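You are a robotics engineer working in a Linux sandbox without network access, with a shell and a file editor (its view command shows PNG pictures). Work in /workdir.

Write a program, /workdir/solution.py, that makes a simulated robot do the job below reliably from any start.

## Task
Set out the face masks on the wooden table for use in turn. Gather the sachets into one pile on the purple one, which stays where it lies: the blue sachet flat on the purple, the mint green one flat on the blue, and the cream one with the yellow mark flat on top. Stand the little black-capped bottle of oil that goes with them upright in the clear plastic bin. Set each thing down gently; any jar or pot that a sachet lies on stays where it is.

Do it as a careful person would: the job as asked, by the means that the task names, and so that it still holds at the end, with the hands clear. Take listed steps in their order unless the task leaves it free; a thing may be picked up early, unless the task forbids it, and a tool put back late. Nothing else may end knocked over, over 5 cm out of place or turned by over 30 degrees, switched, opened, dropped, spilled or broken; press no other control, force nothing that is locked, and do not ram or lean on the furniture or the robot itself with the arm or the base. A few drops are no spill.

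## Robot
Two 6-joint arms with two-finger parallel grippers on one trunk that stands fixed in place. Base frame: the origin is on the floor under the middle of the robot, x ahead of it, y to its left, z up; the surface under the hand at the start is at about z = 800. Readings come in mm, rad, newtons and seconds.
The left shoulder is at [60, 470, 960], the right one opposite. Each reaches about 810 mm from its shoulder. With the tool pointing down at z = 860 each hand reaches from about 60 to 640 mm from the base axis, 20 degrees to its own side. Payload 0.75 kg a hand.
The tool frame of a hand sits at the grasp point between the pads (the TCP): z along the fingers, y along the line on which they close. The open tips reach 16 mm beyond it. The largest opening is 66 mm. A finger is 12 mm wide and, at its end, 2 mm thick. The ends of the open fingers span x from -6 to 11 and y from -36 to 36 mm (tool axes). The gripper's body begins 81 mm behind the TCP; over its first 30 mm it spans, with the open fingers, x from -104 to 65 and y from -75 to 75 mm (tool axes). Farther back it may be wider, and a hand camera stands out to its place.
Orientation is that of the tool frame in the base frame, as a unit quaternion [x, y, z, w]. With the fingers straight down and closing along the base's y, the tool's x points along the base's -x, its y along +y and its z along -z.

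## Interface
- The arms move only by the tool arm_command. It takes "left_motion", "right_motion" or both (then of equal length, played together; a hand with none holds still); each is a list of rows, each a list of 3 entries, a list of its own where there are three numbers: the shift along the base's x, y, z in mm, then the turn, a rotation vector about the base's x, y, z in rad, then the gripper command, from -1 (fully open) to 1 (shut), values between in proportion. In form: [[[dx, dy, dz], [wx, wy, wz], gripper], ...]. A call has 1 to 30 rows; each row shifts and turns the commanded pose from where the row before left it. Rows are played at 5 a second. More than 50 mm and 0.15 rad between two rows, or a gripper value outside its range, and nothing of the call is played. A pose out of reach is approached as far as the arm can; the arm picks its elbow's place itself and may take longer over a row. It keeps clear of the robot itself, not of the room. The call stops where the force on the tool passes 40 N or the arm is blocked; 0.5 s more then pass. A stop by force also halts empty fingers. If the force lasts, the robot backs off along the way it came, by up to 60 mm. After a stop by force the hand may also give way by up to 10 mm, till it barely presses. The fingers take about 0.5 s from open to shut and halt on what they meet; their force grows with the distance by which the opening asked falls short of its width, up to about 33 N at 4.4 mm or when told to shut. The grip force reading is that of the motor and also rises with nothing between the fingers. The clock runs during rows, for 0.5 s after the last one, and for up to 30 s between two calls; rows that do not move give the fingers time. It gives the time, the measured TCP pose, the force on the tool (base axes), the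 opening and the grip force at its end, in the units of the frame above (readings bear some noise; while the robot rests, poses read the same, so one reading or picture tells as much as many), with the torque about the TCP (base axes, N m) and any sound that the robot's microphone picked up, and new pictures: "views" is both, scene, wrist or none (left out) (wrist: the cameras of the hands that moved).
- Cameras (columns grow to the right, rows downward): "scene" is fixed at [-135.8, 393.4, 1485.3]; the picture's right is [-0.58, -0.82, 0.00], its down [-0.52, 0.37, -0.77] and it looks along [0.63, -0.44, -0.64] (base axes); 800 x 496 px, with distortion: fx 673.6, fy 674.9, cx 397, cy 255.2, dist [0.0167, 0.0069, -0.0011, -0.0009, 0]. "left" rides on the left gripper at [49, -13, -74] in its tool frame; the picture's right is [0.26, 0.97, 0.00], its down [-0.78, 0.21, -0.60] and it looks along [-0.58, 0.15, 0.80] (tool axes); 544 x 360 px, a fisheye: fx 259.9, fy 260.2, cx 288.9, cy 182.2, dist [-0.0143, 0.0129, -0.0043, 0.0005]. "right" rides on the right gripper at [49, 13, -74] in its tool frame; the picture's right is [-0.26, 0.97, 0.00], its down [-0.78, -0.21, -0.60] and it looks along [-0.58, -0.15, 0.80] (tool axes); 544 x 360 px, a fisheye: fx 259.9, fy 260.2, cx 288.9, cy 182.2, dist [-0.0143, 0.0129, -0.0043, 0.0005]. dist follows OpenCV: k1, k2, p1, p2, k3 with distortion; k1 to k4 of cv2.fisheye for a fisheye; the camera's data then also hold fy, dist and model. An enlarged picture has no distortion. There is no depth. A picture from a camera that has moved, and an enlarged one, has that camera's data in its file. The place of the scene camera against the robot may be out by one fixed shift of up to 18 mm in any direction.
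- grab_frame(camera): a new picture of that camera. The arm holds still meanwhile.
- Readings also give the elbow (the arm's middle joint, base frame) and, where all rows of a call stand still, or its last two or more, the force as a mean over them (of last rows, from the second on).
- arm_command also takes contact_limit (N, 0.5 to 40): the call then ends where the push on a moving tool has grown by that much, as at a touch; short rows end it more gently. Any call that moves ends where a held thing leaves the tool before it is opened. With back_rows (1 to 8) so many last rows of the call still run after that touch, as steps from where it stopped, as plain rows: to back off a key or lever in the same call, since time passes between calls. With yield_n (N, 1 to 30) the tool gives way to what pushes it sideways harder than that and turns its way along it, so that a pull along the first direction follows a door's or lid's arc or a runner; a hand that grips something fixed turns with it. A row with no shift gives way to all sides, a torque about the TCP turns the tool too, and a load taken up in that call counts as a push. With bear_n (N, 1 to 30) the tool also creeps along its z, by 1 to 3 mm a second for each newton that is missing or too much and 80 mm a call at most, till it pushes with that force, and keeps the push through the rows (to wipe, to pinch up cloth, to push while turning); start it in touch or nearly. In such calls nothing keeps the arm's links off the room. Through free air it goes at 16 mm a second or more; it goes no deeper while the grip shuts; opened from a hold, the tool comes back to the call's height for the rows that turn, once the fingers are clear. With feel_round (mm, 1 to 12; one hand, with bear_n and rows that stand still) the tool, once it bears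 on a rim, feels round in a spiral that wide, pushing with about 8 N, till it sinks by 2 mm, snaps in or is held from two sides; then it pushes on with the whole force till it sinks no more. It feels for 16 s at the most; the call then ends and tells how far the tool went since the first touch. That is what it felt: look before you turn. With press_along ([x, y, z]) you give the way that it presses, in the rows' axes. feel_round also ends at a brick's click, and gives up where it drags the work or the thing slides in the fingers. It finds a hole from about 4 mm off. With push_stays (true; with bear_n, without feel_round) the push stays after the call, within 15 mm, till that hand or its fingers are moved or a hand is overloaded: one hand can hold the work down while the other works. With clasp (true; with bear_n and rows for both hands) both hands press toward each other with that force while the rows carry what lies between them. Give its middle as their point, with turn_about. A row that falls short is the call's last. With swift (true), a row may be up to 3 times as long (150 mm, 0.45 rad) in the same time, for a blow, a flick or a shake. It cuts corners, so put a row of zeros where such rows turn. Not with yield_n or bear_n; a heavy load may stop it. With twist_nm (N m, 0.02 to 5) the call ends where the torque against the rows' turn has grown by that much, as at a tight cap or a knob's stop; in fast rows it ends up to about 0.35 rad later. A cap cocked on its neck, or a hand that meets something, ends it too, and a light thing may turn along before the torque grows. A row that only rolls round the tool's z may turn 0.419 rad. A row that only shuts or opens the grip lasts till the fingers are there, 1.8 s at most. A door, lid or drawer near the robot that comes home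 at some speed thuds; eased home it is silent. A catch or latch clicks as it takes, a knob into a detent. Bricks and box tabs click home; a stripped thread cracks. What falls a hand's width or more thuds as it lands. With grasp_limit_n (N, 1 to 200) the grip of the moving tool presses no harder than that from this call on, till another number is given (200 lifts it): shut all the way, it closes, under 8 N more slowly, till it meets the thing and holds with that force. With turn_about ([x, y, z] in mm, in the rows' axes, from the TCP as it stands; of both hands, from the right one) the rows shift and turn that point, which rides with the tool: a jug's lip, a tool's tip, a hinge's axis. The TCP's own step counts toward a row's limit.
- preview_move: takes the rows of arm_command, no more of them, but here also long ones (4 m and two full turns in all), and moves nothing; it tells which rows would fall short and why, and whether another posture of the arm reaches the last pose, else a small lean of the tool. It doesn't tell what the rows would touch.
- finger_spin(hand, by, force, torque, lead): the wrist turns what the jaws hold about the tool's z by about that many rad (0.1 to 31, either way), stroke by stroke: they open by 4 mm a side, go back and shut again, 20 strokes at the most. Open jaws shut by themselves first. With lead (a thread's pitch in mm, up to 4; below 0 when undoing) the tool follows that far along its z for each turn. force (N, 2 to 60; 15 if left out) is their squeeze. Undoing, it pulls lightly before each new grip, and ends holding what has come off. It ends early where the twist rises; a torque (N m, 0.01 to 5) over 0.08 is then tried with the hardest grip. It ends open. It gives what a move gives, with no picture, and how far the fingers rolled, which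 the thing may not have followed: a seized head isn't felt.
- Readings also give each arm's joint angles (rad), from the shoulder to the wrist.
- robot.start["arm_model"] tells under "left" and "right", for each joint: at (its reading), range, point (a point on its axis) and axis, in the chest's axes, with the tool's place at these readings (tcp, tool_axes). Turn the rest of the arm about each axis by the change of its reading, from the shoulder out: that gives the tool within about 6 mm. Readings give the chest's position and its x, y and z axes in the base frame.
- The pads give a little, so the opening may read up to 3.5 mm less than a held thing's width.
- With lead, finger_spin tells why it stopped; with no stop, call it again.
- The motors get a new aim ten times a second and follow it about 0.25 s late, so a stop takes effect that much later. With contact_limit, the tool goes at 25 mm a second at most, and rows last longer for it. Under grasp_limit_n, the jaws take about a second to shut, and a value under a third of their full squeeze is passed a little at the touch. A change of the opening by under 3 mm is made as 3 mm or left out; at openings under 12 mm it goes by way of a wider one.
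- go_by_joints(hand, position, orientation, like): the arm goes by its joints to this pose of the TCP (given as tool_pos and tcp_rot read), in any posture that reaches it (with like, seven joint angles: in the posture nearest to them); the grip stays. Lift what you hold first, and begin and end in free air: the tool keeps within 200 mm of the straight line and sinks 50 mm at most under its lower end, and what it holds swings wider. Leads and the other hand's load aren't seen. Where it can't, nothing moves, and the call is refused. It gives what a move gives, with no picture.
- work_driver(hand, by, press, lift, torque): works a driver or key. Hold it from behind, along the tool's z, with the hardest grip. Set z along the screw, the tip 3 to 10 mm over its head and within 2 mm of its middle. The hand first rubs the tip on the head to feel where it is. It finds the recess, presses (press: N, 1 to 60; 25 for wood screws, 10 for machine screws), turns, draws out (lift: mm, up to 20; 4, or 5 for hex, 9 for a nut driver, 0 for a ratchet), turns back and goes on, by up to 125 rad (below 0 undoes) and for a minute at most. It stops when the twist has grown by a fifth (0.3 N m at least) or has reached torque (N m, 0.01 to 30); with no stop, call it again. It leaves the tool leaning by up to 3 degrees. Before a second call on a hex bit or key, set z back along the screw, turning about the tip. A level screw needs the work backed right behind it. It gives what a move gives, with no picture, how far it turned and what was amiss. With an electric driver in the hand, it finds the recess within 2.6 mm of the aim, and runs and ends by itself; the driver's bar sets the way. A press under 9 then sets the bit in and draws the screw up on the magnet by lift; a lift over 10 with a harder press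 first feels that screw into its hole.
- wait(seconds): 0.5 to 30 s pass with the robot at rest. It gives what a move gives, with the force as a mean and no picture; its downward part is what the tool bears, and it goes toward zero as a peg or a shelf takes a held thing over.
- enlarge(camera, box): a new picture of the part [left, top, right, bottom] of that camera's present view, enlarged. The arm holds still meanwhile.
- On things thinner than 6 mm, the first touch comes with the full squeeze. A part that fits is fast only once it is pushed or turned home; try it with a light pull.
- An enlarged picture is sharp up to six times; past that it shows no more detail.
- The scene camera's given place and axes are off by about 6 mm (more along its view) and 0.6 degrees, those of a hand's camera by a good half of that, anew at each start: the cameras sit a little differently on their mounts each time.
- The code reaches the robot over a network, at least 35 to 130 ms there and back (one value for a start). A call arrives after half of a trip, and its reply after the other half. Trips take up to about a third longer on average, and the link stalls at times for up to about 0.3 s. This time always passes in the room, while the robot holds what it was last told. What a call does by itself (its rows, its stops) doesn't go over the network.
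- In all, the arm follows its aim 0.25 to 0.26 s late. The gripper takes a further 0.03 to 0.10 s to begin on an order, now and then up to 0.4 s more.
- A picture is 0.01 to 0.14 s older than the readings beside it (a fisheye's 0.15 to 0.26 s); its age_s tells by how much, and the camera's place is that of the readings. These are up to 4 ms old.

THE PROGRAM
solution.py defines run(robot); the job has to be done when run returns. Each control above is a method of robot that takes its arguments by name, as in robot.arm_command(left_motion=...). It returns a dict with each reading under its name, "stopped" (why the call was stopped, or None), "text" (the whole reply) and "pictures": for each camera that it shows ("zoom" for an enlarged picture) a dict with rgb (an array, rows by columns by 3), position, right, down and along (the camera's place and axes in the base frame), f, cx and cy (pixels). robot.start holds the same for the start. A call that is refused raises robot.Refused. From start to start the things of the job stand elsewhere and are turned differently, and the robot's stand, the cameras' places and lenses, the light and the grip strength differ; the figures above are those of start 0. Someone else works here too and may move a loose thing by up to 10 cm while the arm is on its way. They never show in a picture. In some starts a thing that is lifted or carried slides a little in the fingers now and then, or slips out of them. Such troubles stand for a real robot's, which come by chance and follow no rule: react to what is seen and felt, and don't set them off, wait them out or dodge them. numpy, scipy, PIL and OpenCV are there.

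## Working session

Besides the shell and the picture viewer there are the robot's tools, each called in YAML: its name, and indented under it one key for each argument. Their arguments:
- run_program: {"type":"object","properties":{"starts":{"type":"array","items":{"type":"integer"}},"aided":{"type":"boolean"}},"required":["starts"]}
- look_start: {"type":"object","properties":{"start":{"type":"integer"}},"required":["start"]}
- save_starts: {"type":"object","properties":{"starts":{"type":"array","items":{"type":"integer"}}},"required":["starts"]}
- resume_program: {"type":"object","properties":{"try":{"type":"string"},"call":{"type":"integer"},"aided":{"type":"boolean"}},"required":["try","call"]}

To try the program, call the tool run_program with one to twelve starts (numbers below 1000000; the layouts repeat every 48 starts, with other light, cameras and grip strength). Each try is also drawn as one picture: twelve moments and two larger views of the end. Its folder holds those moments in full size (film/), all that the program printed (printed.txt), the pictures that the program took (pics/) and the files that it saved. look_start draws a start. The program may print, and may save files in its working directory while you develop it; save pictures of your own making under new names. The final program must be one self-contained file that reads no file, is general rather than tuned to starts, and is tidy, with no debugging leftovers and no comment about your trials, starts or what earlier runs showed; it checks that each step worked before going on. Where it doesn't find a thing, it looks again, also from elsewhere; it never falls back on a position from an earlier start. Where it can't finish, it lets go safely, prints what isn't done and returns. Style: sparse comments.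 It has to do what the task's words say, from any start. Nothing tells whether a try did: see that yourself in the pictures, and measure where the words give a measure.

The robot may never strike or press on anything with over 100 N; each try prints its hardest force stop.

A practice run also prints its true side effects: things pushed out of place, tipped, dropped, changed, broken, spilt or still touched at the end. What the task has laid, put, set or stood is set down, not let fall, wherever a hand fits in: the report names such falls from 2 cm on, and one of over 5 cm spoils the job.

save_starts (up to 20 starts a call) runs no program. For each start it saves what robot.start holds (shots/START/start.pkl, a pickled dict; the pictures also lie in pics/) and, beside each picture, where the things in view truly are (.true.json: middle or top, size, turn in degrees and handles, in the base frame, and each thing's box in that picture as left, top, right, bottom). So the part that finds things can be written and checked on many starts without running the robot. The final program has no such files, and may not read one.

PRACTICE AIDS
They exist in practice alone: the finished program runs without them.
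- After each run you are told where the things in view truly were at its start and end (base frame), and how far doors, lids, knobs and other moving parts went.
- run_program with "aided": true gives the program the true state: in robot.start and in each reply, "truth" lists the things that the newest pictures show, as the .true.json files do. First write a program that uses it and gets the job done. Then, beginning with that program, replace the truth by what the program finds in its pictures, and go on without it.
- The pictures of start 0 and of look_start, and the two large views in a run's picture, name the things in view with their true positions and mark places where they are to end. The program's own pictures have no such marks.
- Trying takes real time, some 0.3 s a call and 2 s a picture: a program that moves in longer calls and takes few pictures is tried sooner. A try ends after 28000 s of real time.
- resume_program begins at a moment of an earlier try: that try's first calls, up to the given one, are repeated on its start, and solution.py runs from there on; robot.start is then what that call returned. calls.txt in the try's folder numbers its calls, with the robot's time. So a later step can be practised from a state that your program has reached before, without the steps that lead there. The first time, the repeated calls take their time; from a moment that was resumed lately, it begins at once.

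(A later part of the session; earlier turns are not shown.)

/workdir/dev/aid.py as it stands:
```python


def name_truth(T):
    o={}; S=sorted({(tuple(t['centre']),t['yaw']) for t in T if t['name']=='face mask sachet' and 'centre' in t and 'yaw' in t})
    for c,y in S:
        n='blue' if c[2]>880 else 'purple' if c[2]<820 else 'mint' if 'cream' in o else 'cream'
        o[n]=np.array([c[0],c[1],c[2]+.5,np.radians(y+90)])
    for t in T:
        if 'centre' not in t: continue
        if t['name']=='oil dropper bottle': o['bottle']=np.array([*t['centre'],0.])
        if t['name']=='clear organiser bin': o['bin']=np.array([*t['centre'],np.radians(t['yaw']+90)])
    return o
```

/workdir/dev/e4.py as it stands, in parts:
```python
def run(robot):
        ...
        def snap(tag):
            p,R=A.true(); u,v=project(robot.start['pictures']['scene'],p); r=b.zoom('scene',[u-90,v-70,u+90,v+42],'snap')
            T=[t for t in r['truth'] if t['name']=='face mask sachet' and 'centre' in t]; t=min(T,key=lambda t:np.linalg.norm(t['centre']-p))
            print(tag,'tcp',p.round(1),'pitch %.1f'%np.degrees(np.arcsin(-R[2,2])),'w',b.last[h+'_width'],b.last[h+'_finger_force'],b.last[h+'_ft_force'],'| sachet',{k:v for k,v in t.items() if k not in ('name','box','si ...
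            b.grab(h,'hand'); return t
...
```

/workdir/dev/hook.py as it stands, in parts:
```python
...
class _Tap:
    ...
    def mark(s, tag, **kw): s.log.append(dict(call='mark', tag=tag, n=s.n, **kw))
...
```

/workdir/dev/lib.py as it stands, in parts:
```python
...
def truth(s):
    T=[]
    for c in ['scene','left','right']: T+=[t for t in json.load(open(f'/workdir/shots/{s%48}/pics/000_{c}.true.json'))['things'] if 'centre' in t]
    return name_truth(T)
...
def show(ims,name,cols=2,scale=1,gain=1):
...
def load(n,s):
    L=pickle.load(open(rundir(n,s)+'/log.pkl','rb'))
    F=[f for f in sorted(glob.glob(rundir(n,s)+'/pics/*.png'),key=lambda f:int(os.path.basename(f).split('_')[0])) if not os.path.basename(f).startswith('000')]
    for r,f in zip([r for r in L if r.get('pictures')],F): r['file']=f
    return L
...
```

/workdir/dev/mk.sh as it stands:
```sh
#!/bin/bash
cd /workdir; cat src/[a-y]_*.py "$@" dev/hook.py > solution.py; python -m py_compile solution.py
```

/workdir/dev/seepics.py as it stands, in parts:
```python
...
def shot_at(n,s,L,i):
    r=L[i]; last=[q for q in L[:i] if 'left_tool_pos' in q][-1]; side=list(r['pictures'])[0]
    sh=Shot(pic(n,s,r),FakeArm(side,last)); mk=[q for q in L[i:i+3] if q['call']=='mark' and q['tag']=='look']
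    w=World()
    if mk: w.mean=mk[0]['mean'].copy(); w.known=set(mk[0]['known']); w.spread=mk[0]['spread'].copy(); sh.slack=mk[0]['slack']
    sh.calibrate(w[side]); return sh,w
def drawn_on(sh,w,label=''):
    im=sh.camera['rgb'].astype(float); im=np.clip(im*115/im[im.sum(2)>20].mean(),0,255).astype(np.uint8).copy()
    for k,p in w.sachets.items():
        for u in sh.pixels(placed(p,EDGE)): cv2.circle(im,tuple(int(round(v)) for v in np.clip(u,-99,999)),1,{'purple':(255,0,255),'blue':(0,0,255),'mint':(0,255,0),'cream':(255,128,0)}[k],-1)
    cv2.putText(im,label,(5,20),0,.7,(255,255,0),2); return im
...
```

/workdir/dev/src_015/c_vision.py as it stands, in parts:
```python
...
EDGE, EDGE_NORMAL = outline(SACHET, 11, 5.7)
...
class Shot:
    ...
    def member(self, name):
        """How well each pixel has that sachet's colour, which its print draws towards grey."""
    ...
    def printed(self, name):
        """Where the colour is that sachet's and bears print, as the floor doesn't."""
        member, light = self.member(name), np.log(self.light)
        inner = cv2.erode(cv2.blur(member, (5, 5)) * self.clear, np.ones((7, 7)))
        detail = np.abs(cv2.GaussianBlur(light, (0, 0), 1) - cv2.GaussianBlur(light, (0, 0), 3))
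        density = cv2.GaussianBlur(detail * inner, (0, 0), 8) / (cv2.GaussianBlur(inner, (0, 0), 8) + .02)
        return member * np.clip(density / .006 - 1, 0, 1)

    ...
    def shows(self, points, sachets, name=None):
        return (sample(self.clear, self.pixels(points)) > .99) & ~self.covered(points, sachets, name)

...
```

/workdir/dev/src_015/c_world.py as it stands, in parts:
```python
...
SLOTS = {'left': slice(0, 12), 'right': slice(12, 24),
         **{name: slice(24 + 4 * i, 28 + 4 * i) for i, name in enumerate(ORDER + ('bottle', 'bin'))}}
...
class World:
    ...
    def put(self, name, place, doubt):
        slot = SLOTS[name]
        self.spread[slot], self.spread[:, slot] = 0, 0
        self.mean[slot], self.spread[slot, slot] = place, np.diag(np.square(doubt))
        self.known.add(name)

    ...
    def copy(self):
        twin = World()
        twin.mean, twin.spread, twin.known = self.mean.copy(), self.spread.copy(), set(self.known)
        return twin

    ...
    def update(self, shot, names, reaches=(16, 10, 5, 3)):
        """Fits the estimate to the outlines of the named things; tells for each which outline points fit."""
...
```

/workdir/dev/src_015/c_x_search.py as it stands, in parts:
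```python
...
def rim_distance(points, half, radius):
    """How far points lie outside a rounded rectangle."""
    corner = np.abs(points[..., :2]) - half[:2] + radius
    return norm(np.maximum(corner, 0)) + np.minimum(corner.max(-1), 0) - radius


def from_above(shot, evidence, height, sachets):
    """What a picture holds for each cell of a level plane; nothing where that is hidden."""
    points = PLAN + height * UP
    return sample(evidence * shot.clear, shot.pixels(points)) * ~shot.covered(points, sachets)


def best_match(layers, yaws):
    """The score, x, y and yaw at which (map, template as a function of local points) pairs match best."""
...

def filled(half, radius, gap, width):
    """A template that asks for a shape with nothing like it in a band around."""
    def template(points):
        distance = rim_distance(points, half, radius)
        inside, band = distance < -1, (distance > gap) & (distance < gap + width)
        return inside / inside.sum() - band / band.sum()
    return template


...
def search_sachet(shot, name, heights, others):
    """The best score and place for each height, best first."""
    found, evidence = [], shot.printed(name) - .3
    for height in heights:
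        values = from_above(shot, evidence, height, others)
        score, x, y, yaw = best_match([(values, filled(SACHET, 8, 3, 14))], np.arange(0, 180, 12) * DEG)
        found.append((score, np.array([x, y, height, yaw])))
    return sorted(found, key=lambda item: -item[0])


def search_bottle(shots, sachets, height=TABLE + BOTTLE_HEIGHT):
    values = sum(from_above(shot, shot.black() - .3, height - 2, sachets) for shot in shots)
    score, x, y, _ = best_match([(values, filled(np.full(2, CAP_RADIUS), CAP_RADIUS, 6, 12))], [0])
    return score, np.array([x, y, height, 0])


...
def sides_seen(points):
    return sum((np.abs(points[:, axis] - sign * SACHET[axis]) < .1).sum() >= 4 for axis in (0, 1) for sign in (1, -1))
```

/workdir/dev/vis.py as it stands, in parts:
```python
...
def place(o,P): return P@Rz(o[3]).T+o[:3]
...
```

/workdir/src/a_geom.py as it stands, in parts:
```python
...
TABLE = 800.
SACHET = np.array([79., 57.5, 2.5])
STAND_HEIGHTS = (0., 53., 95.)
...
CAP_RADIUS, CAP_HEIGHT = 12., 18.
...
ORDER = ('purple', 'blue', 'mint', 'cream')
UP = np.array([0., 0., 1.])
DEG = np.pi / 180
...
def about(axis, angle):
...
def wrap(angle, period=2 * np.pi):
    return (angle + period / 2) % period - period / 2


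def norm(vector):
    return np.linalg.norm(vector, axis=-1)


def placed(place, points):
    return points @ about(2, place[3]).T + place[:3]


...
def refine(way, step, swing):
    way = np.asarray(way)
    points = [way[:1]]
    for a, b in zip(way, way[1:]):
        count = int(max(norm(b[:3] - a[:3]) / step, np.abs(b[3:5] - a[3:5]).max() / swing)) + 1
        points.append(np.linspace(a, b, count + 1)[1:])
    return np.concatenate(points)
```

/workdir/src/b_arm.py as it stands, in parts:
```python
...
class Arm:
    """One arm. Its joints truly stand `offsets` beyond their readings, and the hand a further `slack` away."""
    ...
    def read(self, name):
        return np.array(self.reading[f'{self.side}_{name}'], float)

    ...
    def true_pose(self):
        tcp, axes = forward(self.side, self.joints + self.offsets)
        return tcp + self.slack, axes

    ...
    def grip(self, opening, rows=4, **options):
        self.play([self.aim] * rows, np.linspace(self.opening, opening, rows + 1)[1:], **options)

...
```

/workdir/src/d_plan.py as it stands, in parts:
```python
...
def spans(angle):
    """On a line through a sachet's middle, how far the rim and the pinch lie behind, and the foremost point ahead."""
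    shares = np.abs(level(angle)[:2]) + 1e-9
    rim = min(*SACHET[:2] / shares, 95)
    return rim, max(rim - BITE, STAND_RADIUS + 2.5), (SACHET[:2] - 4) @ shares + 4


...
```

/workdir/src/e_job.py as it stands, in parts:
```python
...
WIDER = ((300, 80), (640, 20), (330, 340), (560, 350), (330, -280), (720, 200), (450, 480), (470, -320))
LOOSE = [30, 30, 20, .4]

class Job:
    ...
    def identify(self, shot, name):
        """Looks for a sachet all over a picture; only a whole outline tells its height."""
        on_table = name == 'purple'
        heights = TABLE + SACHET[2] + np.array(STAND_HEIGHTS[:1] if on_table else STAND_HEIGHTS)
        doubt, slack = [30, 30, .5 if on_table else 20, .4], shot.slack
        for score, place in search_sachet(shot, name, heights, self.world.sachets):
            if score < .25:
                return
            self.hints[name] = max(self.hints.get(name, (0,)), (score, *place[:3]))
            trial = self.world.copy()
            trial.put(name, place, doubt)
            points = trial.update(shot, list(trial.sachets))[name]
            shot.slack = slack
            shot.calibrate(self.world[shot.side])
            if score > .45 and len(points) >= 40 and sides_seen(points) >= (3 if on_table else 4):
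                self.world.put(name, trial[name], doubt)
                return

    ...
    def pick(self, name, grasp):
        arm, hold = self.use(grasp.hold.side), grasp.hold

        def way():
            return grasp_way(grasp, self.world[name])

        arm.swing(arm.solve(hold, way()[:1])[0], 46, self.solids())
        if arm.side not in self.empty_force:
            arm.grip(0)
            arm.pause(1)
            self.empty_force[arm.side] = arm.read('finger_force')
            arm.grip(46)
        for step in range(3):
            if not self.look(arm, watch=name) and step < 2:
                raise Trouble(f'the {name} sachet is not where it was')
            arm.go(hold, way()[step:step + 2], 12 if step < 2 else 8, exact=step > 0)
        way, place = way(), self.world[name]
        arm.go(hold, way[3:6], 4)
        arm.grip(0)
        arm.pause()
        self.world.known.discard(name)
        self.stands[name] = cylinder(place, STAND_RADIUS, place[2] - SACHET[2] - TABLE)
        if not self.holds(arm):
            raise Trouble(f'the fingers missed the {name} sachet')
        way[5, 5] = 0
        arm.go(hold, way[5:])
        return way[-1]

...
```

View /workdir/view/a.png

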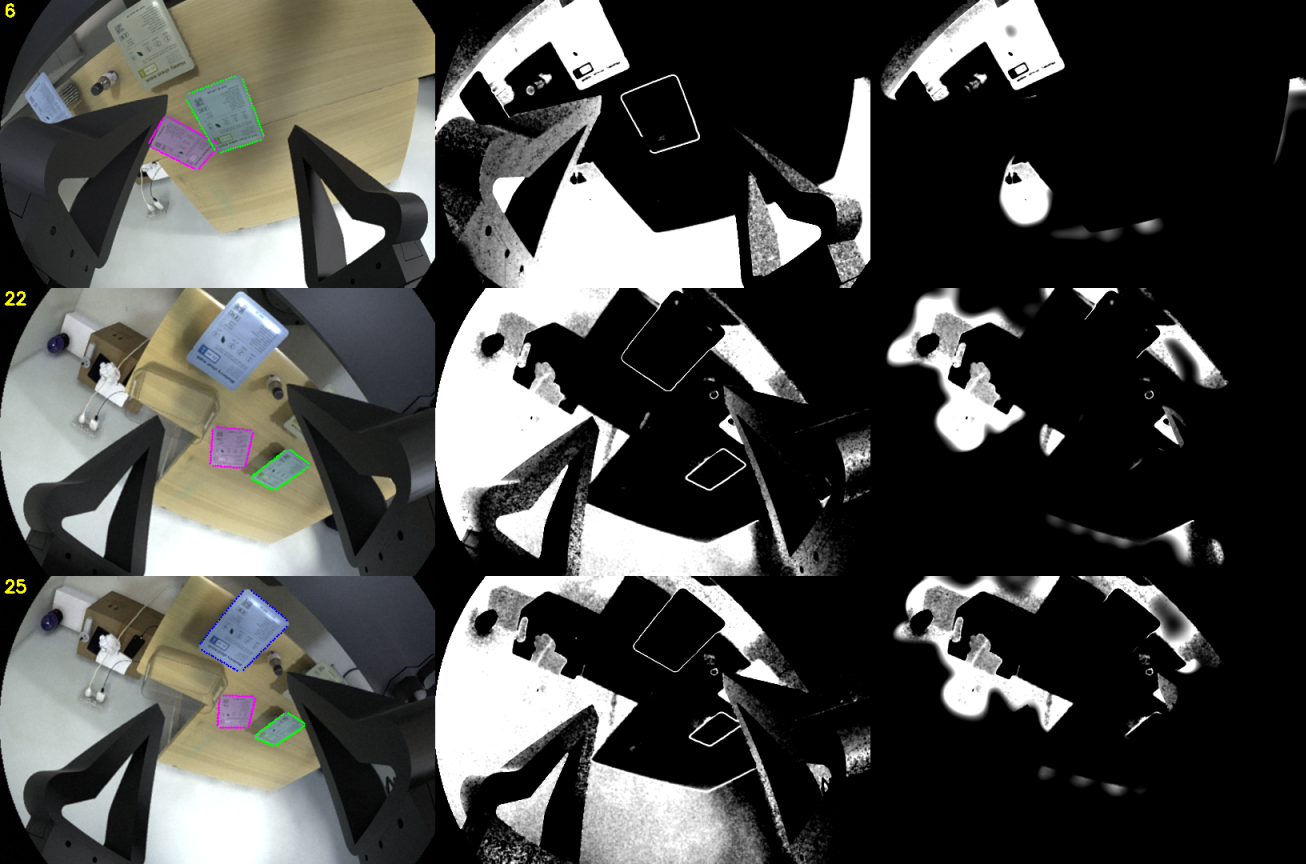

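```bash
cd /workdir; python - <<'EOF'
__name__='x'
exec(open('/workdir/dev/seepics.py').read())
n,s=16,22; L=load(n,s); I=[i for i,r in enumerate(L) if r.get('file')]; ims=[]
for i in I:
    sh,w=shot_at(n,s,L,i); T=truth(s)['cream']; vis=sh.shows(placed(T,EDGE),{}).mean()
    f=search_sachet(sh,'cream',TABLE+2.5+np.array(STAND_HEIGHTS),w.sachets); out=''
    for sc,pl in f:
        if norm(pl[:2]-T[:2])<50:
            tr=w.copy(); tr.put('cream',pl,[30,30,20,.4]); pts=tr.update(sh,list(tr.sachets))['cream']; out+=' [%.2f z%d n%d s%d]'%(sc,pl[2],len(pts),sides_seen(pts))
    print(L[i]['n'],sh.side[0],'vis %.2f'%vis,'%.2f'%f[0][0],f[0][1][:3].round(),out)
    if vis>.8 and len(ims)<6: sh,w=shot_at(n,s,L,i); ims+=[drawn_on(sh,w,str(L[i]['n'])),sh.member('cream')*255,sh.printed('cream')*255]
if ims: show(ims,'a',cols=3,scale=.7)
EOF
```

```text
6 l vis 0.85 0.66 [322. 125. 856.]  [0.66 z855 n46 s3]
9 l vis 0.00 0.29 [ 435. -385.  802.] 
12 l vis 0.27 0.59 [ 685. -158.  898.] 
16 r vis 0.07 0.48 [220.  18. 802.] 
19 r vis 0.70 0.68 [320. 125. 856.]  [0.68 z855 n47 s3]
22 r vis 0.26 0.53 [708. 608. 898.] 
25 r vis 0.23 0.56 [ 738. -402.  856.] 
29 l vis 1.00 0.78 [318. 128. 856.]  [0.78 z855 n57 s3] [0.66 z897 n57 s3] [0.57 z802 n58 s3]
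32 l vis 1.00 0.84 [318. 128. 856.]  [0.84 z855 n55 s3] [0.68 z897 n55 s3]
35 l vis 1.00 0.76 [318. 128. 856.]  [0.76 z855 n64 s3] [0.68 z897 n64 s3]
38 l vis 0.88 0.67 [318. 128. 856.]  [0.67 z855 n47 s3] [0.59 z897 n47 s3] [0.53 z802 n47 s3]
41 l vis 1.00 0.79 [318. 128. 856.]  [0.79 z855 n57 s3] [0.66 z897 n57 s3] [0.58 z802 n58 s3]
44 l vis 1.00 0.85 [318. 128. 856.]  [0.85 z855 n55 s3] [0.69 z897 n55 s3]
47 l vis 1.00 0.77 [318. 128. 856.]  [0.77 z855 n65 s3] [0.67 z897 n65 s3]
50 l vis 0.00 0.35 [ 422. -358.  802.] 
54 r vis 0.11 0.51 [ 818. -135.  802.] 
57 r vis 0.00 0.63 [ 808. -362.  802.] 
60 r vis 0.00 0.64 [ 788. -435.  856.] 
63 r vis 0.67 0.62 [ 648. -292.  898.] 
66 r vis 0.00 0.64 [ 715. -405.  898.] 
69 r vis 0.00 0.63 [ 672. -452.  898.] 
72 r vis 0.00 0.56 [ 658. -172.  802.] 
75 r vis 0.23 0.48 [230.  20. 802.] 
78 r vis 1.00 0.73 [318. 132. 856.]  [0.73 z855 n64 s3] [0.70 z897 n64 s3]
82 l vis 1.00 0.69 [298. 140. 898.]  [0.69 z897 n58 s3] [0.67 z855 n58 s3] [0.58 z802 n58 s3]
```

View /workdir/view/a.png

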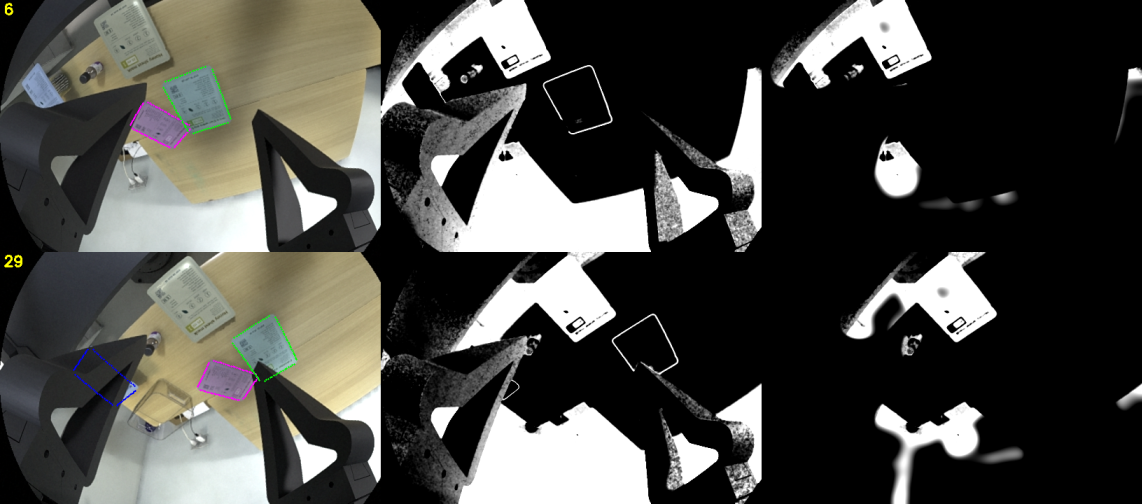

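```bash
cd /workdir; python - <<'EOF'
p='src/c_x_search.py'; s=open(p).read()
s=s.replace('''def filled(half, radius, gap, width):
    """A template that asks for a shape with nothing like it in a band around."""
    def template(points):
        distance = rim_distance(points, half, radius)
        inside, band = distance < -1, (distance > gap) & (distance < gap + width)
        return inside / inside.sum() - band / band.sum()
    return template
''','''def band(half, radius, inner, outer):
    """A template for the mean between two distances from a shape's rim."""
    def template(points):
        distance = rim_distance(points, half, radius)
        within = (distance > inner) & (distance < outer)
        return within / within.sum()
    return template
''')
s=s.replace('''    found, evidence = [], shot.printed(name) - .3
    for height in heights:
        values = from_above(shot, evidence, height, others)
        score, x, y, yaw = best_match([(values, filled(SACHET, 8, 3, 14))], np.arange(0, 180, 12) * DEG)
''','''    found, inside, outside = [], shot.printed(name) - .3, .3 - shot.member(name)
    for height in heights:
        layers = [(from_above(shot, inside, height, others), band(SACHET, 8, -99, -1)),
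                  (from_above(shot, outside, height, others), band(SACHET, 8, 3, 17))]
        score, x, y, yaw = best_match(layers, np.arange(0, 180, 12) * DEG)
''')
s=s.replace('''    score, x, y, _ = best_match([(values, filled(np.full(2, CAP_RADIUS), CAP_RADIUS, 6, 12))], [0])
''','''    cap = np.full(2, CAP_RADIUS), CAP_RADIUS
    score, x, y, _ = best_match([(values, band(*cap, -99, -1)), (-values, band(*cap, 6, 18))], [0])
''')
open(p,'w').write(s)
p='src/e_job.py'; s=open(p).read()
s=s.replace("if score > .45 and len(points) >= 40 and sides_seen(points) >= (3 if on_table else 4):","if score > .45 and sides_seen(points) >= 3 and len(points) >= (40 if on_table else 50):")
open(p,'w').write(s)
EOF
cat > dev/spy_arc.py <<'EOF'


def _spy2():
    go0=Arm.go
    def go(self,hold,way,step=12.,exact=False,**kw):
        if len(way)==8 and self.opening==0 and way[-1][2]<870:
            for i in range(7):
                go0(self,hold,way[i:i+2],step,exact and i==6); TAP.grab_frame(camera=self.side); p,R=self.true_pose()
                TAP.mark('arc',i=i,plan=way[i+1],tip=p+15*R[:,2],R=R,truth=TAP.truth)
        else: go0(self,hold,way,step,exact,**kw)
    Arm.go=go
_spy2()
EOF
cat > dev/arc.py <<'EOF'
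exec(open('/workdir/dev/lib.py').read())
n=int(sys.argv[1])
for d in sorted(glob.glob('/workdir/runs/%03d_start*'%n)):
    s=int(d.split('start')[-1]); L=load(n,s)
    for r in L:
        if r['call']!='mark': continue
        if r['tag']=='look': mean=r['mean']
        if r['tag']=='pick': print('--',s,r['name'],'f%d'%(round(r['grasp'][0]/DEG)%180))
        if r['tag']=='arc':
            P=truth(s)['purple']; cm=(mean[SLOTS['purple']]-P)[:3]; tip=r['tip']-cm; H=about(2,r['plan'][3])
            W=[t for t in r['truth'] if 'corners' in t and norm(np.array(t['centre'])-tip)<120]
            if not W: continue
            t=max(W,key=lambda t:t['top_z']); C=np.array(t['corners']); C=C[np.argsort((C-tip)@(H[:,0]-UP))]; F=(C[2:]-[*P[:2],800])@H; F=F[np.argsort(F[:,1])]; N=(C[:2].mean(0)-tip)@H
            print(r['i'],'p%d'%round(r['plan'][4]/DEG),'tip',((tip-[*P[:2],800])@H).round().astype(int),'err',((r['tip']-r['plan'][:3])@H).round().astype(int),'far',F.round().astype(int).tolist(),'near',N.round().astype(int))
EOF
dev/mk.sh dev/aid.py dev/spy.py dev/spy_arc.py
```

```text
(no output)
```

run_program:
  starts: [21,10]
  aided: true

```text
start 21: the program ran to its end; ended at 31 s after 19 calls; force stops 0; side effects: none; picture: runs/017_start21/film.png
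truly, at the start (base frame, mm): oil dropper bottle middle [400.0, 69.0, 840.0], turned -90.0 degrees; clear organiser bin top [527.0, -109.0, 803.0], turned 2.0 degrees; face mask sachet middle [370.0, -71.0, 897.0], turned -90.0 degrees; face mask sachet middle [536.0, 114.0, 802.0], turned 62.0 degrees; face mask sachet middle [580.0, 279.0, 855.0], turned -90.0 degrees; face mask sachet middle [380.0, 209.0, 855.0], turned -90.0 degrees; cotton bud pot middle [370.0, -71.0, 847.0], turned -90.0 degrees; lid middle [400.0, 69.0, 874.0], turned -90.0 degrees; clear organiser bin middle [527.0, -109.0, 837.0], turned 2.0 degrees; clay mask jar middle [380.0, 209.0, 825.0], turned -90.0 degrees; face cream jar middle [580.0, 279.0, 825.0], turned -90.0 degrees
truly, at the end (base frame, mm): oil dropper bottle middle [400.0, 69.0, 840.0], turned -90.0 degrees; clear organiser bin top [527.0, -109.0, 803.0], turned 2.0 degrees; face mask sachet middle [370.0, -71.0, 897.0], turned -90.0 degrees; face mask sachet middle [536.0, 114.0, 802.0], turned 62.0 degrees; face mask sachet middle [580.0, 279.0, 855.0], turned -90.0 degrees; face mask sachet middle [380.0, 209.0, 855.0], turned -90.0 degrees; cotton bud pot middle [370.0, -71.0, 847.0], turned -90.0 degrees; clear organiser bin middle [527.0, -109.0, 837.0], turned 2.0 degrees; lid middle [400.0, 69.0, 874.0], turned -90.0 degrees; clay mask jar middle [380.0, 209.0, 825.0], turned -90.0 degrees
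TROUBLE 19 there is no way to take the sachet to the pile

start 10: the program ran to its end; ended at 100 s after 67 calls; force stops 0; side effects: none; picture: runs/017_start10/film.png
truly, at the start (base frame, mm): oil dropper bottle middle [450.0, 149.0, 840.0], turned -90.0 degrees; clear organiser bin top [581.0, -108.0, 803.0], turned -8.0 degrees; face mask sachet middle [420.0, 9.0, 897.0], turned -90.0 degrees; face mask sachet middle [610.0, 174.0, 802.0], turned -140.0 degrees; face mask sachet middle [630.0, 359.0, 855.0], turned -90.0 degrees; face mask sachet middle [430.0, 289.0, 855.0], turned -90.0 degrees; clay mask jar middle [430.0, 289.0, 825.0], turned -90.0 degrees; cotton bud pot middle [420.0, 9.0, 847.0], turned -90.0 degrees; lid middle [450.0, 149.0, 874.0], turned -90.0 degrees; clear organiser bin middle [581.0, -108.0, 837.0], turned -8.0 degrees
truly, at the end (base frame, mm): oil dropper bottle middle [450.0, 149.0, 840.0], turned -90.0 degrees; clear organiser bin top [581.0, -108.0, 803.0], turned -8.0 degrees; face mask sachet middle [632.0, 181.0, 807.0]; face mask sachet middle [610.0, 174.0, 802.0], turned -140.0 degrees; face mask sachet middle [616.0, 335.0, 828.0]; face mask sachet middle [430.0, 289.0, 855.0], turned -90.0 degrees; lid middle [450.0, 149.0, 874.0], turned -90.0 degrees; lid middle [656.0, 400.0, 848.0], turned -99.0 degrees; face cream jar middle [656.0, 400.0, 825.0], turned -99.0 degrees; cotton bud pot middle [421.0, 7.0, 847.0], turned -90.0 degrees; clear organiser bin middle [581.0, -108.0, 837.0], turned -8.0 degrees; dial middle [0.0, -720.0, 868.0], turned to 0.0 degrees (shut 0.0, open 355.0); kitchen timer middle [0.0, -720.0, 837.0], turned -170.0 degrees
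truly, parts that move: dial turns from 0 (shut) to 355 (open) degrees: 0 at the start, 0 to 0 on the way, 0 at the end
bl lu f114 p20/70 [slip 4 side 24] > -81 p38/40 s0 seen -3 22 true -3 23 tw 28
TROUBLE 67 there is no way to take the sachet to the pile
```

```bash
cd /workdir; python dev/arc.py 17
```

```text
-- 10 blue f114
0 p40 tip [ 24  -1 121] err [ 0 -1 -2] far [[77, -59, 35], [56, 95, 22]] near [-15  19   4]
1 p39 tip [  4  -1 110] err [ 0 -1  0] far [[51, -67, 26], [48, 88, 11]] near [-11  20   5]
2 p39 tip [-15   1  95] err [-1  1  2] far [[39, -60, 9], [39, 96, 5]] near [-12  20   4]
3 p38 tip [-27  -1  72] err [ 1 -1 -1] far [[51, -56, 5], [45, 99, 4]] near [-15  19   1]
4 p38 tip [-34   1  60] err [ 1  1 -1] far [[56, -54, 5], [46, 102, 4]] near [-13  18  -1]
5 p38 tip [-39   0  49] err [2 0 1] far [[57, -53, 6], [46, 103, 4]] near [-13  18   0]
6 p38 tip [-41   1  45] err [ 4  1 10] far [[57, -52, 6], [46, 104, 4]] near [-12  18   0]
```

```bash
cd /workdir; python - <<'EOF'
exec(open('/workdir/dev/lib.py').read())
L=load(17,10); prev=None
for r in L:
    if r['call']=='grab_frame':
        t=[(t['name'][:9],t['centre']) for t in r['truth'] if 'centre' in t and norm(np.array(t['centre'][:2])-[630,359])<70 and t['name']!='lid']
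        if t!=prev: print(r['n'],r['time'],t,'L',r.get('left_tool_pos'))
        prev=t
    if r['call']=='arm_command' and r['n']>32: print('   ',r['n'],r['time'],len(r['kw'].get('left_motion',[])),r['left_tool_pos'],r['left_elbow'],r['left_ft_force'])
EOF
```

```text
Traceback (most recent call last):
  File "<stdin>", line 6, in <module>
KeyError: 'time'
```

View /workdir/runs/017_start10/film.png

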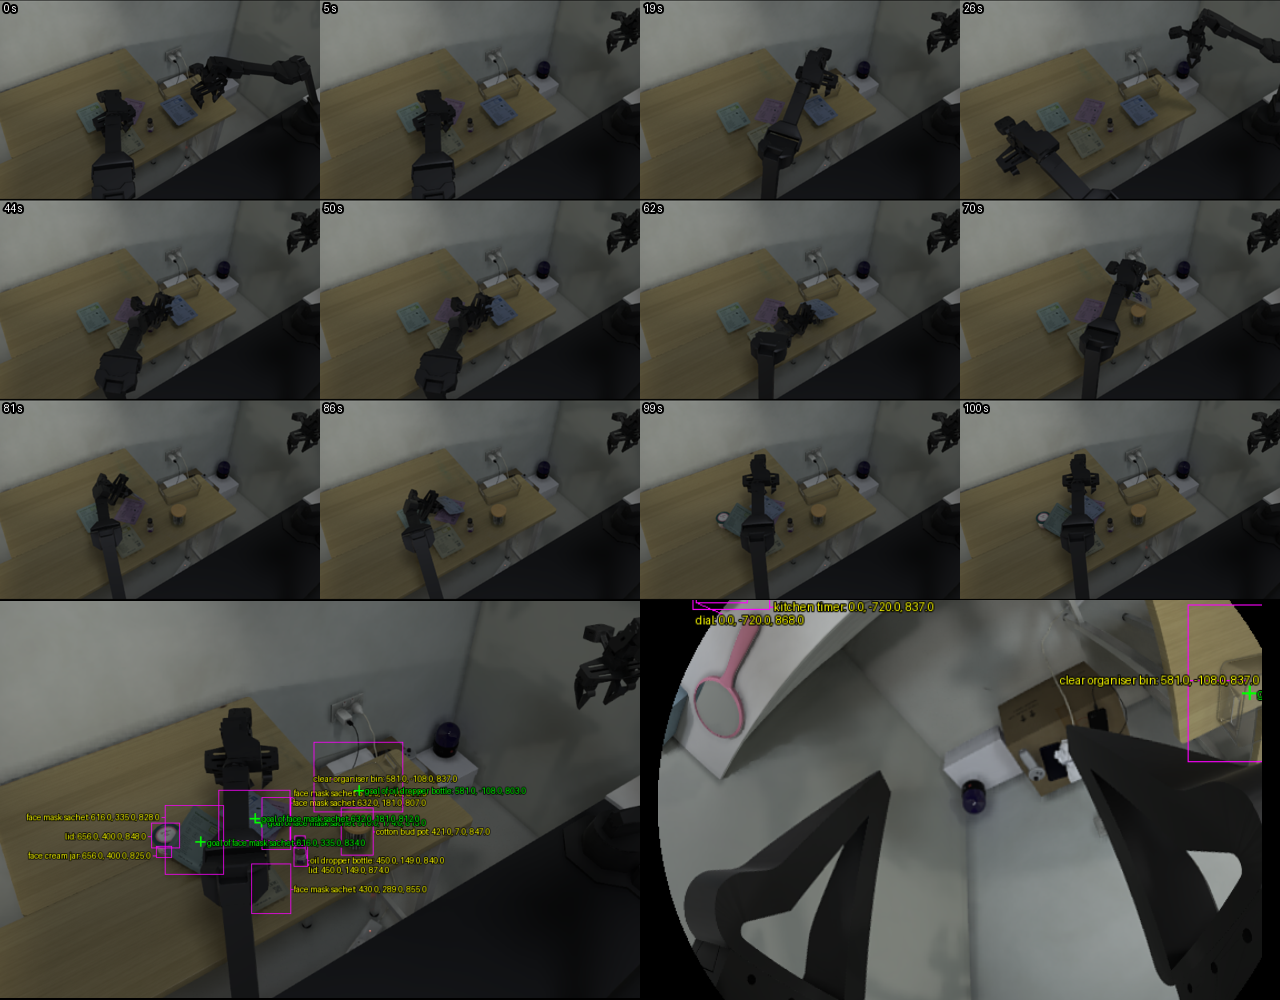

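```bash
cd /workdir; python - <<'EOF'
exec(open('/workdir/dev/lib.py').read())
for s in (10,21):
    L=load(17,s); T=truth(s); print(s)
    for r in L:
        if r['call']=='mark' and r['tag']=='look' and r['n']<25:
            print(r['n'],r['side'][0],' '.join('%s%s'%(n[:2],(r['mean'][SLOTS[n]]-T[n])[:3].round().astype(int).tolist()) for n in ORDER+('bottle','bin') if n in r['known']))
EOF
```

```text
10
6 l pu[15, 11, 0] mi[77, 44, -135] cr[10, 8, 2]
9 l pu[16, 8, 0] bl[17, 9, 2] mi[79, 43, -131] cr[13, 7, 3]
12 l pu[14, 11, 0] bl[16, 9, 0] mi[75, 46, -130] cr[10, 9, 2]
16 r pu[9, 0, 0] bl[7, 1, -1] mi[74, 32, -130] cr[7, 1, 2]
19 r pu[7, -2, 0] bl[5, 0, 0] mi[74, 31, -131] cr[6, 0, 1]
21
6 l pu[1, -6, 0] mi[2, -4, 2] cr[0, 0, 4]
9 l pu[2, -2, 0] bl[35, -128, -109] mi[2, 0, 2] cr[1, 1, 4]
12 l pu[3, -2, 0] bl[37, -128, -109] mi[3, 0, 1] cr[2, 0, 3]
16 r pu[6, 4, 0] bl[43, -124, -109] mi[5, 6, 0] cr[4, 4, 2]
19 r pu[3, 0, 0] bl[37, -127, -111] mi[3, 2, 0] cr[3, 2, 0]
```

```bash
cd /workdir; python - <<'EOF'
p='src/e_job.py'; s=open(p).read()
s=s.replace("if score > .45 and sides_seen(points) >= 3 and len(points) >= (40 if on_table else 50):","if score > .45 and sides_seen(points) >= 3 and len(points) >= 45 and abs(trial[name][2] - place[2]) < 10:")
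open(p,'w').write(s)
EOF
cat >> dev/spy_arc.py <<'EOF'


def _spy3():
    go0=Arm.go
    def go(self,hold,way,step=12.,exact=False,**kw):
        if (len(way)==3 and way[0][5]==46 and way[-1][5]==14) or (len(way)==4 and way[0][5]==0 and way[0][2]<930):
            way=refine(way,25,.3); TAP.grab_frame(camera=self.side); p,R=self.true_pose(); TAP.mark('lift',plan=way[0],tip=p+15*R[:,2],R=R,truth=TAP.truth,w=self.read('width'))
            for i in range(len(way)-1):
                go0(self,hold,way[i:i+2],step); TAP.grab_frame(camera=self.side); p,R=self.true_pose()
                TAP.mark('lift',plan=way[i+1],tip=p+15*R[:,2],R=R,truth=TAP.truth,w=self.read('width'))
        else: go0(self,hold,way,step,exact,**kw)
    Arm.go=go
_spy3()
EOF
cat >> dev/arc.py <<'EOF'
        if r['tag']=='lift':
            P=truth(s)[name]; cm=(mean[SLOTS[name]]-P)[:3]; tip=r['tip']-cm; H=about(2,r['plan'][3])
            W=[t for t in r['truth'] if 'corners' in t and norm(np.array(t['centre'])-tip)<120]
            if not W: print('  asleep'); continue
            t=max(W,key=lambda t:t['top_z']); C=np.array(t['corners']); C=C[np.argsort((C-tip)@(H[:,0]-UP))]; N=(C[:2]-tip)@H; N=N[np.argsort(N[:,1])]; F=(C[2:]-P[:3])@H; F=F[np.argsort(F[:,1])]
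            print('  p%d w%d'%(round(r['plan'][4]/DEG),r['w']),'tip',((tip-P[:3])@H).round().astype(int),'near',N.round().astype(int).tolist(),'far',F.round().astype(int).tolist())
EOF
sed -i "s/if r\['tag'\]=='pick': print/if r['tag']=='pick': name=r['name']; print/" dev/arc.py; dev/mk.sh dev/aid.py dev/spy.py dev/spy_arc.py
```

```text
(no output)
```

run_program:
  starts: [21]
  aided: true

```text
start 21: the program ran to its end; ended at 232 s after 216 calls; force stops 0; side effects: none; picture: runs/018_start21/film.png
truly, at the start (base frame, mm): oil dropper bottle middle [400.0, 69.0, 840.0], turned -90.0 degrees; clear organiser bin top [527.0, -109.0, 803.0], turned 2.0 degrees; face mask sachet middle [370.0, -71.0, 897.0], turned -90.0 degrees; face mask sachet middle [536.0, 114.0, 802.0], turned 62.0 degrees; face mask sachet middle [580.0, 279.0, 855.0], turned -90.0 degrees; face mask sachet middle [380.0, 209.0, 855.0], turned -90.0 degrees; cotton bud pot middle [370.0, -71.0, 847.0], turned -90.0 degrees; lid middle [400.0, 69.0, 874.0], turned -90.0 degrees; clear organiser bin middle [527.0, -109.0, 837.0], turned 2.0 degrees; clay mask jar middle [380.0, 209.0, 825.0], turned -90.0 degrees; face cream jar middle [580.0, 279.0, 825.0], turned -90.0 degrees
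truly, at the end (base frame, mm): oil dropper bottle middle [400.0, 69.0, 840.0], turned -90.0 degrees; clear organiser bin top [527.0, -109.0, 803.0], turned 2.0 degrees; face mask sachet middle [560.0, 111.0, 807.0]; face mask sachet middle [536.0, 114.0, 802.0], turned 62.0 degrees; face mask sachet middle [535.0, 114.0, 811.0]; face mask sachet middle [524.0, 119.0, 815.0]; lid middle [400.0, 69.0, 874.0], turned -90.0 degrees; lid middle [380.0, 209.0, 848.0], turned -90.0 degrees; lid middle [580.0, 279.0, 848.0], turned -90.0 degrees; clay mask jar middle [380.0, 209.0, 825.0], turned -90.0 degrees; face cream jar middle [580.0, 279.0, 825.0], turned -90.0 degrees; cotton bud pot middle [370.0, -71.0, 847.0], turned -90.0 degrees; clear organiser bin middle [527.0, -109.0, 837.0], turned 2.0 degrees
bl lu f102 p20/70 [slip 4 side 13] > -88 p57/57 s0 seen 4 24 true 4 24 tw 22
mi lu f90 p20/70 [slip 5 side -4] > -108 p57/57 s0 seen -1 -3 true -1 -3 tw -2
cr lu f90 p20/70 [slip 4 side 16] > -108 p57/57 s0 seen -2 -12 true -1 -13 tw -8
```

```bash
cd /workdir; python dev/arc.py 18
```

```text
-- 21 blue f102
  asleep
  p20 w26 tip [-36   0  12] near [[-31, -66, -13], [-3, 87, -14]] far [[43, -86, -10], [71, 66, -10]]
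  p20 w14 tip [-37   2  21] near [[-32, -66, -10], [-2, 85, -17]] far [[40, -86, -14], [70, 66, -18]]
  p20 w0 tip [-36   1  23] near [[-29, -65, -2], [-2, 86, -15]] far [[40, -86, -12], [68, 66, -22]]
  p28 w0 tip [-30   0  36] near [[-28, -65, 3], [-8, 85, -19]] far [[41, -87, -10], [63, 65, -30]]
  p36 w0 tip [-25   0  51] near [[-23, -65, 8], [-18, 86, -16]] far [[42, -80, -8], [47, 73, -32]]
  p44 w0 tip [-32  -3  74] near [[-15, -67, 7], [-26, 86, -7]] far [[31, -73, 2], [20, 81, -14]]
  p53 w0 tip [-39  -5 101] near [[-6, -68, 10], [-23, 87, 5]] far [[1, -72, 10], [-16, 83, 4]]
  p61 w0 tip [-46  -8 124] near [[-5, -67, 9], [-20, 88, 12]] far [[-14, -71, 28], [-30, 85, 30]]
  p70 w0 tip [-53 -12 147] near [[-5, -67, 10], [-19, 88, 16]] far [[-30, -72, 48], [-45, 83, 54]]
  p70 w0 tip [-54 -14 148] near [[-4, -67, 11], [-17, 89, 14]] far [[-30, -77, 50], [-44, 79, 52]]
0 p57 tip [ 41   0 123] err [-2  0  3] far [[82, -38, 21], [46, 113, 42]] near [-15  13  11]
1 p57 tip [ 12   1 109] err [-2  1 -1] far [[56, -35, 8], [12, 114, 28]] near [-17  12  12]
2 p57 tip [-12   0  91] err [-2  0  0] far [[53, -45, 5], [8, 105, 3]] near [-21  13   5]
3 p57 tip [-31   1  66] err [-3  1 -1] far [[57, -45, 5], [26, 109, 4]] near [-16  13   5]
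4 p57 tip [-38   0  57] err [-2  0  0] far [[56, -46, 6], [27, 108, 5]] near [-15  14   6]
5 p57 tip [-44   0  49] err [-3  0  3] far [[53, -47, 6], [27, 107, 5]] near [-14  14   5]
6 p57 tip [-46   0  35] err [0 0 1] far [[55, -49, 7], [33, 106, 5]] near [-13  14   6]
-- 21 mint f90
  asleep
  p20 w25 tip [-36  -1  13] near [[-18, -77, -13], [-19, 78, -14]] far [[58, -76, -8], [56, 79, -10]]
  p20 w13 tip [-37   1  22] near [[-18, -76, -14], [-19, 77, -16]] far [[55, -76, -16], [55, 78, -16]]
  p20 w0 tip [-37   1  25] near [[-24, -75, -3], [-10, 78, -12]] far [[46, -87, -12], [61, 67, -20]]
  p28 w0 tip [-31   1  40] near [[-18, -77, -2], [-22, 76, -11]] far [[51, -76, -16], [45, 77, -26]]
  p36 w0 tip [-25   0  54] near [[-23, -76, 7], [-13, 77, -11]] far [[39, -92, -8], [50, 63, -26]]
  p44 w0 tip [-24  -3  74] near [[-22, -77, 12], [-14, 76, -10]] far [[31, -95, 4], [38, 58, -18]]
  p53 w0 tip [-22  -3  93] near [[-10, -79, 8], [-17, 76, 8]] far [[15, -80, 0], [6, 76, -2]]
  p61 w0 tip [-20  -4 114] near [[-9, -78, 14], [-12, 78, 5]] far [[8, -87, 22], [2, 69, 12]]
  p70 w0 tip [-20  -6 135] near [[-8, -76, 17], [-8, 79, 5]] far [[-3, -91, 42], [-4, 64, 30]]
  p70 w0 tip [-22 -14 148] near [[-6, -77, 16], [-7, 79, 7]] far [[-5, -96, 54], [-8, 60, 46]]
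  p70 w0 tip [-23 -20 166] near [[-6, -76, 19], [-10, 78, 1]] far [[-4, -109, 76], [-7, 46, 58]]
0 p57 tip [ 32   0 114] err [0 0 3] far [[58, -92, 30], [64, 62, 6]] near [-11   2   8]
1 p57 tip [  6  -1 101] err [-1 -1  0] far [[42, -97, 25], [67, 57, 6]] near [-11   3   8]
2 p57 tip [-15  -1  86] err [-1 -1  1] far [[39, -97, 22], [65, 57, 7]] near [-9  2  8]
3 p57 tip [-30   0  67] err [1 0 3] far [[35, -96, 16], [66, 56, 8]] near [-9  2  8]
4 p57 tip [-36  -1  58] err [ 0 -1  2] far [[41, -91, 13], [60, 65, 9]] near [-9  2  7]
5 p57 tip [-41   0  50] err [0 0 2] far [[46, -82, 12], [50, 75, 10]] near [-10   1   8]
6 p57 tip [-46   0  39] err [0 0 0] far [[46, -79, 12], [48, 77, 12]] near [-10   0   8]
-- 21 cream f90
  asleep
  p20 w26 tip [-37   1  11] near [[-19, -78, -12], [-19, 77, -13]] far [[57, -77, -8], [57, 79, -8]]
  p20 w13 tip [-38  -2  20] near [[-16, -76, -13], [-19, 78, -16]] far [[57, -76, -14], [54, 79, -16]]
  p20 w0 tip [-38  -2  21] near [[-16, -77, -4], [-19, 77, -9]] far [[55, -78, -14], [53, 77, -18]]
  p28 w0 tip [-31   0  36] near [[-23, -75, -1], [-12, 78, -9]] far [[47, -86, -16], [58, 68, -24]]
  p36 w0 tip [-26  -1  53] near [[-13, -76, -1], [-27, 75, -7]] far [[51, -72, -18], [36, 80, -24]]
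  p44 w0 tip [-24   0  72] near [[-7, -77, -2], [-33, 74, 1]] far [[46, -63, -12], [18, 88, -10]]
  p53 w0 tip [-22   1  93] near [[0, -76, -4], [-34, 74, 15]] far [[35, -51, -6], [-2, 99, 12]]
  p61 w0 tip [-21   1 113] near [[2, -76, -5], [-25, 76, 21]] far [[15, -51, 4], [-14, 100, 30]]
  p70 w0 tip [-20   0 135] near [[3, -74, -12], [11, -68, -25]] far [[-21, 110, 64], [-18, 110, 64]]
  p70 w0 tip [-19   2 149] near [[4, -75, -8], [12, -70, -22]] far [[-23, 107, 74], [-20, 108, 74]]
  p70 w0 tip [-19   1 165] near [[4, -75, -7], [11, -70, -21]] far [[-23, 105, 88], [-20, 105, 88]]
0 p57 tip [ 31   1 117] err [-1  1  1] far [[60, -83, 24], [58, 72, 13]] near [-10   0   7]
1 p57 tip [  6   0 104] err [-1  0 -3] far [[49, -84, 16], [59, 72, 14]] near [-12   0   7]
2 p57 tip [-15   1  90] err [-1  1 -1] far [[44, -84, 15], [58, 71, 15]] near [-11  -1   7]
3 p57 tip [-32   0  68] err [-1  0 -1] far [[36, -97, 16], [64, 57, 14]] near [-11  -1   7]
4 p57 tip [-36   0  61] err [ 0  0 -1] far [[34, -97, 17], [62, 57, 15]] near [-11  -1   8]
5 p57 tip [-42  -1  52] err [-1 -1 -1] far [[33, -97, 16], [61, 56, 15]] near [-10  -1   8]
6 p57 tip [-47  -2  42] err [-1 -2 -3] far [[33, -99, 17], [59, 55, 16]] near [-11  -2   7]
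```

```bash
cd /workdir; python - <<'EOF'
p='src/e_job.py'; s=open(p).read()
s=s.replace('''        arm.go(hold, way[3:6], 4)
        arm.grip(0)
''','''        arm.go(hold, way[3:6], 4)
        arm.grip(0, grasp_limit_n=PINCH_FORCE[name])
''').replace("LOOSE = [30, 30, 20, .4]","PINCH_FORCE = dict(blue=6, mint=3, cream=12)")
open(p,'w').write(s)
EOF
cat > dev/arc2.py <<'EOF'
exec(open('/workdir/dev/lib.py').read())
n=int(sys.argv[1])
for d in sorted(glob.glob('/workdir/runs/%03d_start*'%n)):
    s=int(d.split('start')[-1]); L=load(n,s)
    for r in L:
        if r['call']=='arm_command': last=r
        if r['call']!='mark': continue
        if r['tag']=='look': mean=r['mean']; side=r['side']
        if r['tag']=='pick': name=r['name']; ang=r['grasp'][0]; print('\n',s,r['name'],'f%d'%(round(ang/DEG)%180),end=': ')
        if r['tag'] in('arc','lift'):
            k='purple' if r['tag']=='arc' else name; P=truth(s)[k]; tip=r['tip']-(mean[SLOTS[k]]-P)[:3]; H=about(2,r['plan'][3])
            W=[t for t in r['truth'] if 'corners' in t and norm(np.array(t['centre'])-tip)<120]
            if not W: continue
            t=max(W,key=lambda t:t['top_z']); C=np.array(t['corners'],float); c=np.array(t['centre'])-tip
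            lat=H[:,1]; u=c-lat*(c@lat); u/=norm(u); e=[C[1]-C[0]+C[2]-C[3],C[2]-C[1]+C[3]-C[0]]; e=max(e,key=norm)
            tw=wrap(np.arctan2(e@lat,e@u)+ang,np.pi)/DEG
            print(('|| ' if r.get('i')==0 else '')+'%d/%d'%(round(tw),round(norm(c)-spans(ang)[1])),end=' ')
            if r.get('i')==6: print('w',last[side+'_width'],last[side+'_finger_force'],end='')
EOF
dev/mk.sh dev/aid.py dev/spy.py dev/spy_arc.py; python dev/arc2.py 18
```

```text
 21 blue f102: 2/1 1/4 1/4 1/4 4/5 10/4 12/5 14/5 15/4 13/4 || 22/8 22/8 17/7 20/7 20/6 20/7 19/6 w 1.1 33.5
 21 mint f90: 0/0 0/4 -6/4 -1/4 -8/5 -8/5 1/4 -3/4 -4/5 -3/4 -6/5 || -9/6 -11/4 -10/5 -11/4 -7/4 -2/4 -1/3 w 0.4 33.5
 21 cream f90: 0/1 1/4 0/3 -5/5 2/5 6/5 11/4 11/5 -16/5 -18/5 -19/4 || -4/6 -3/5 -3/5 -9/5 -9/3 -9/4 -9/4 w 0.4 32.7
```

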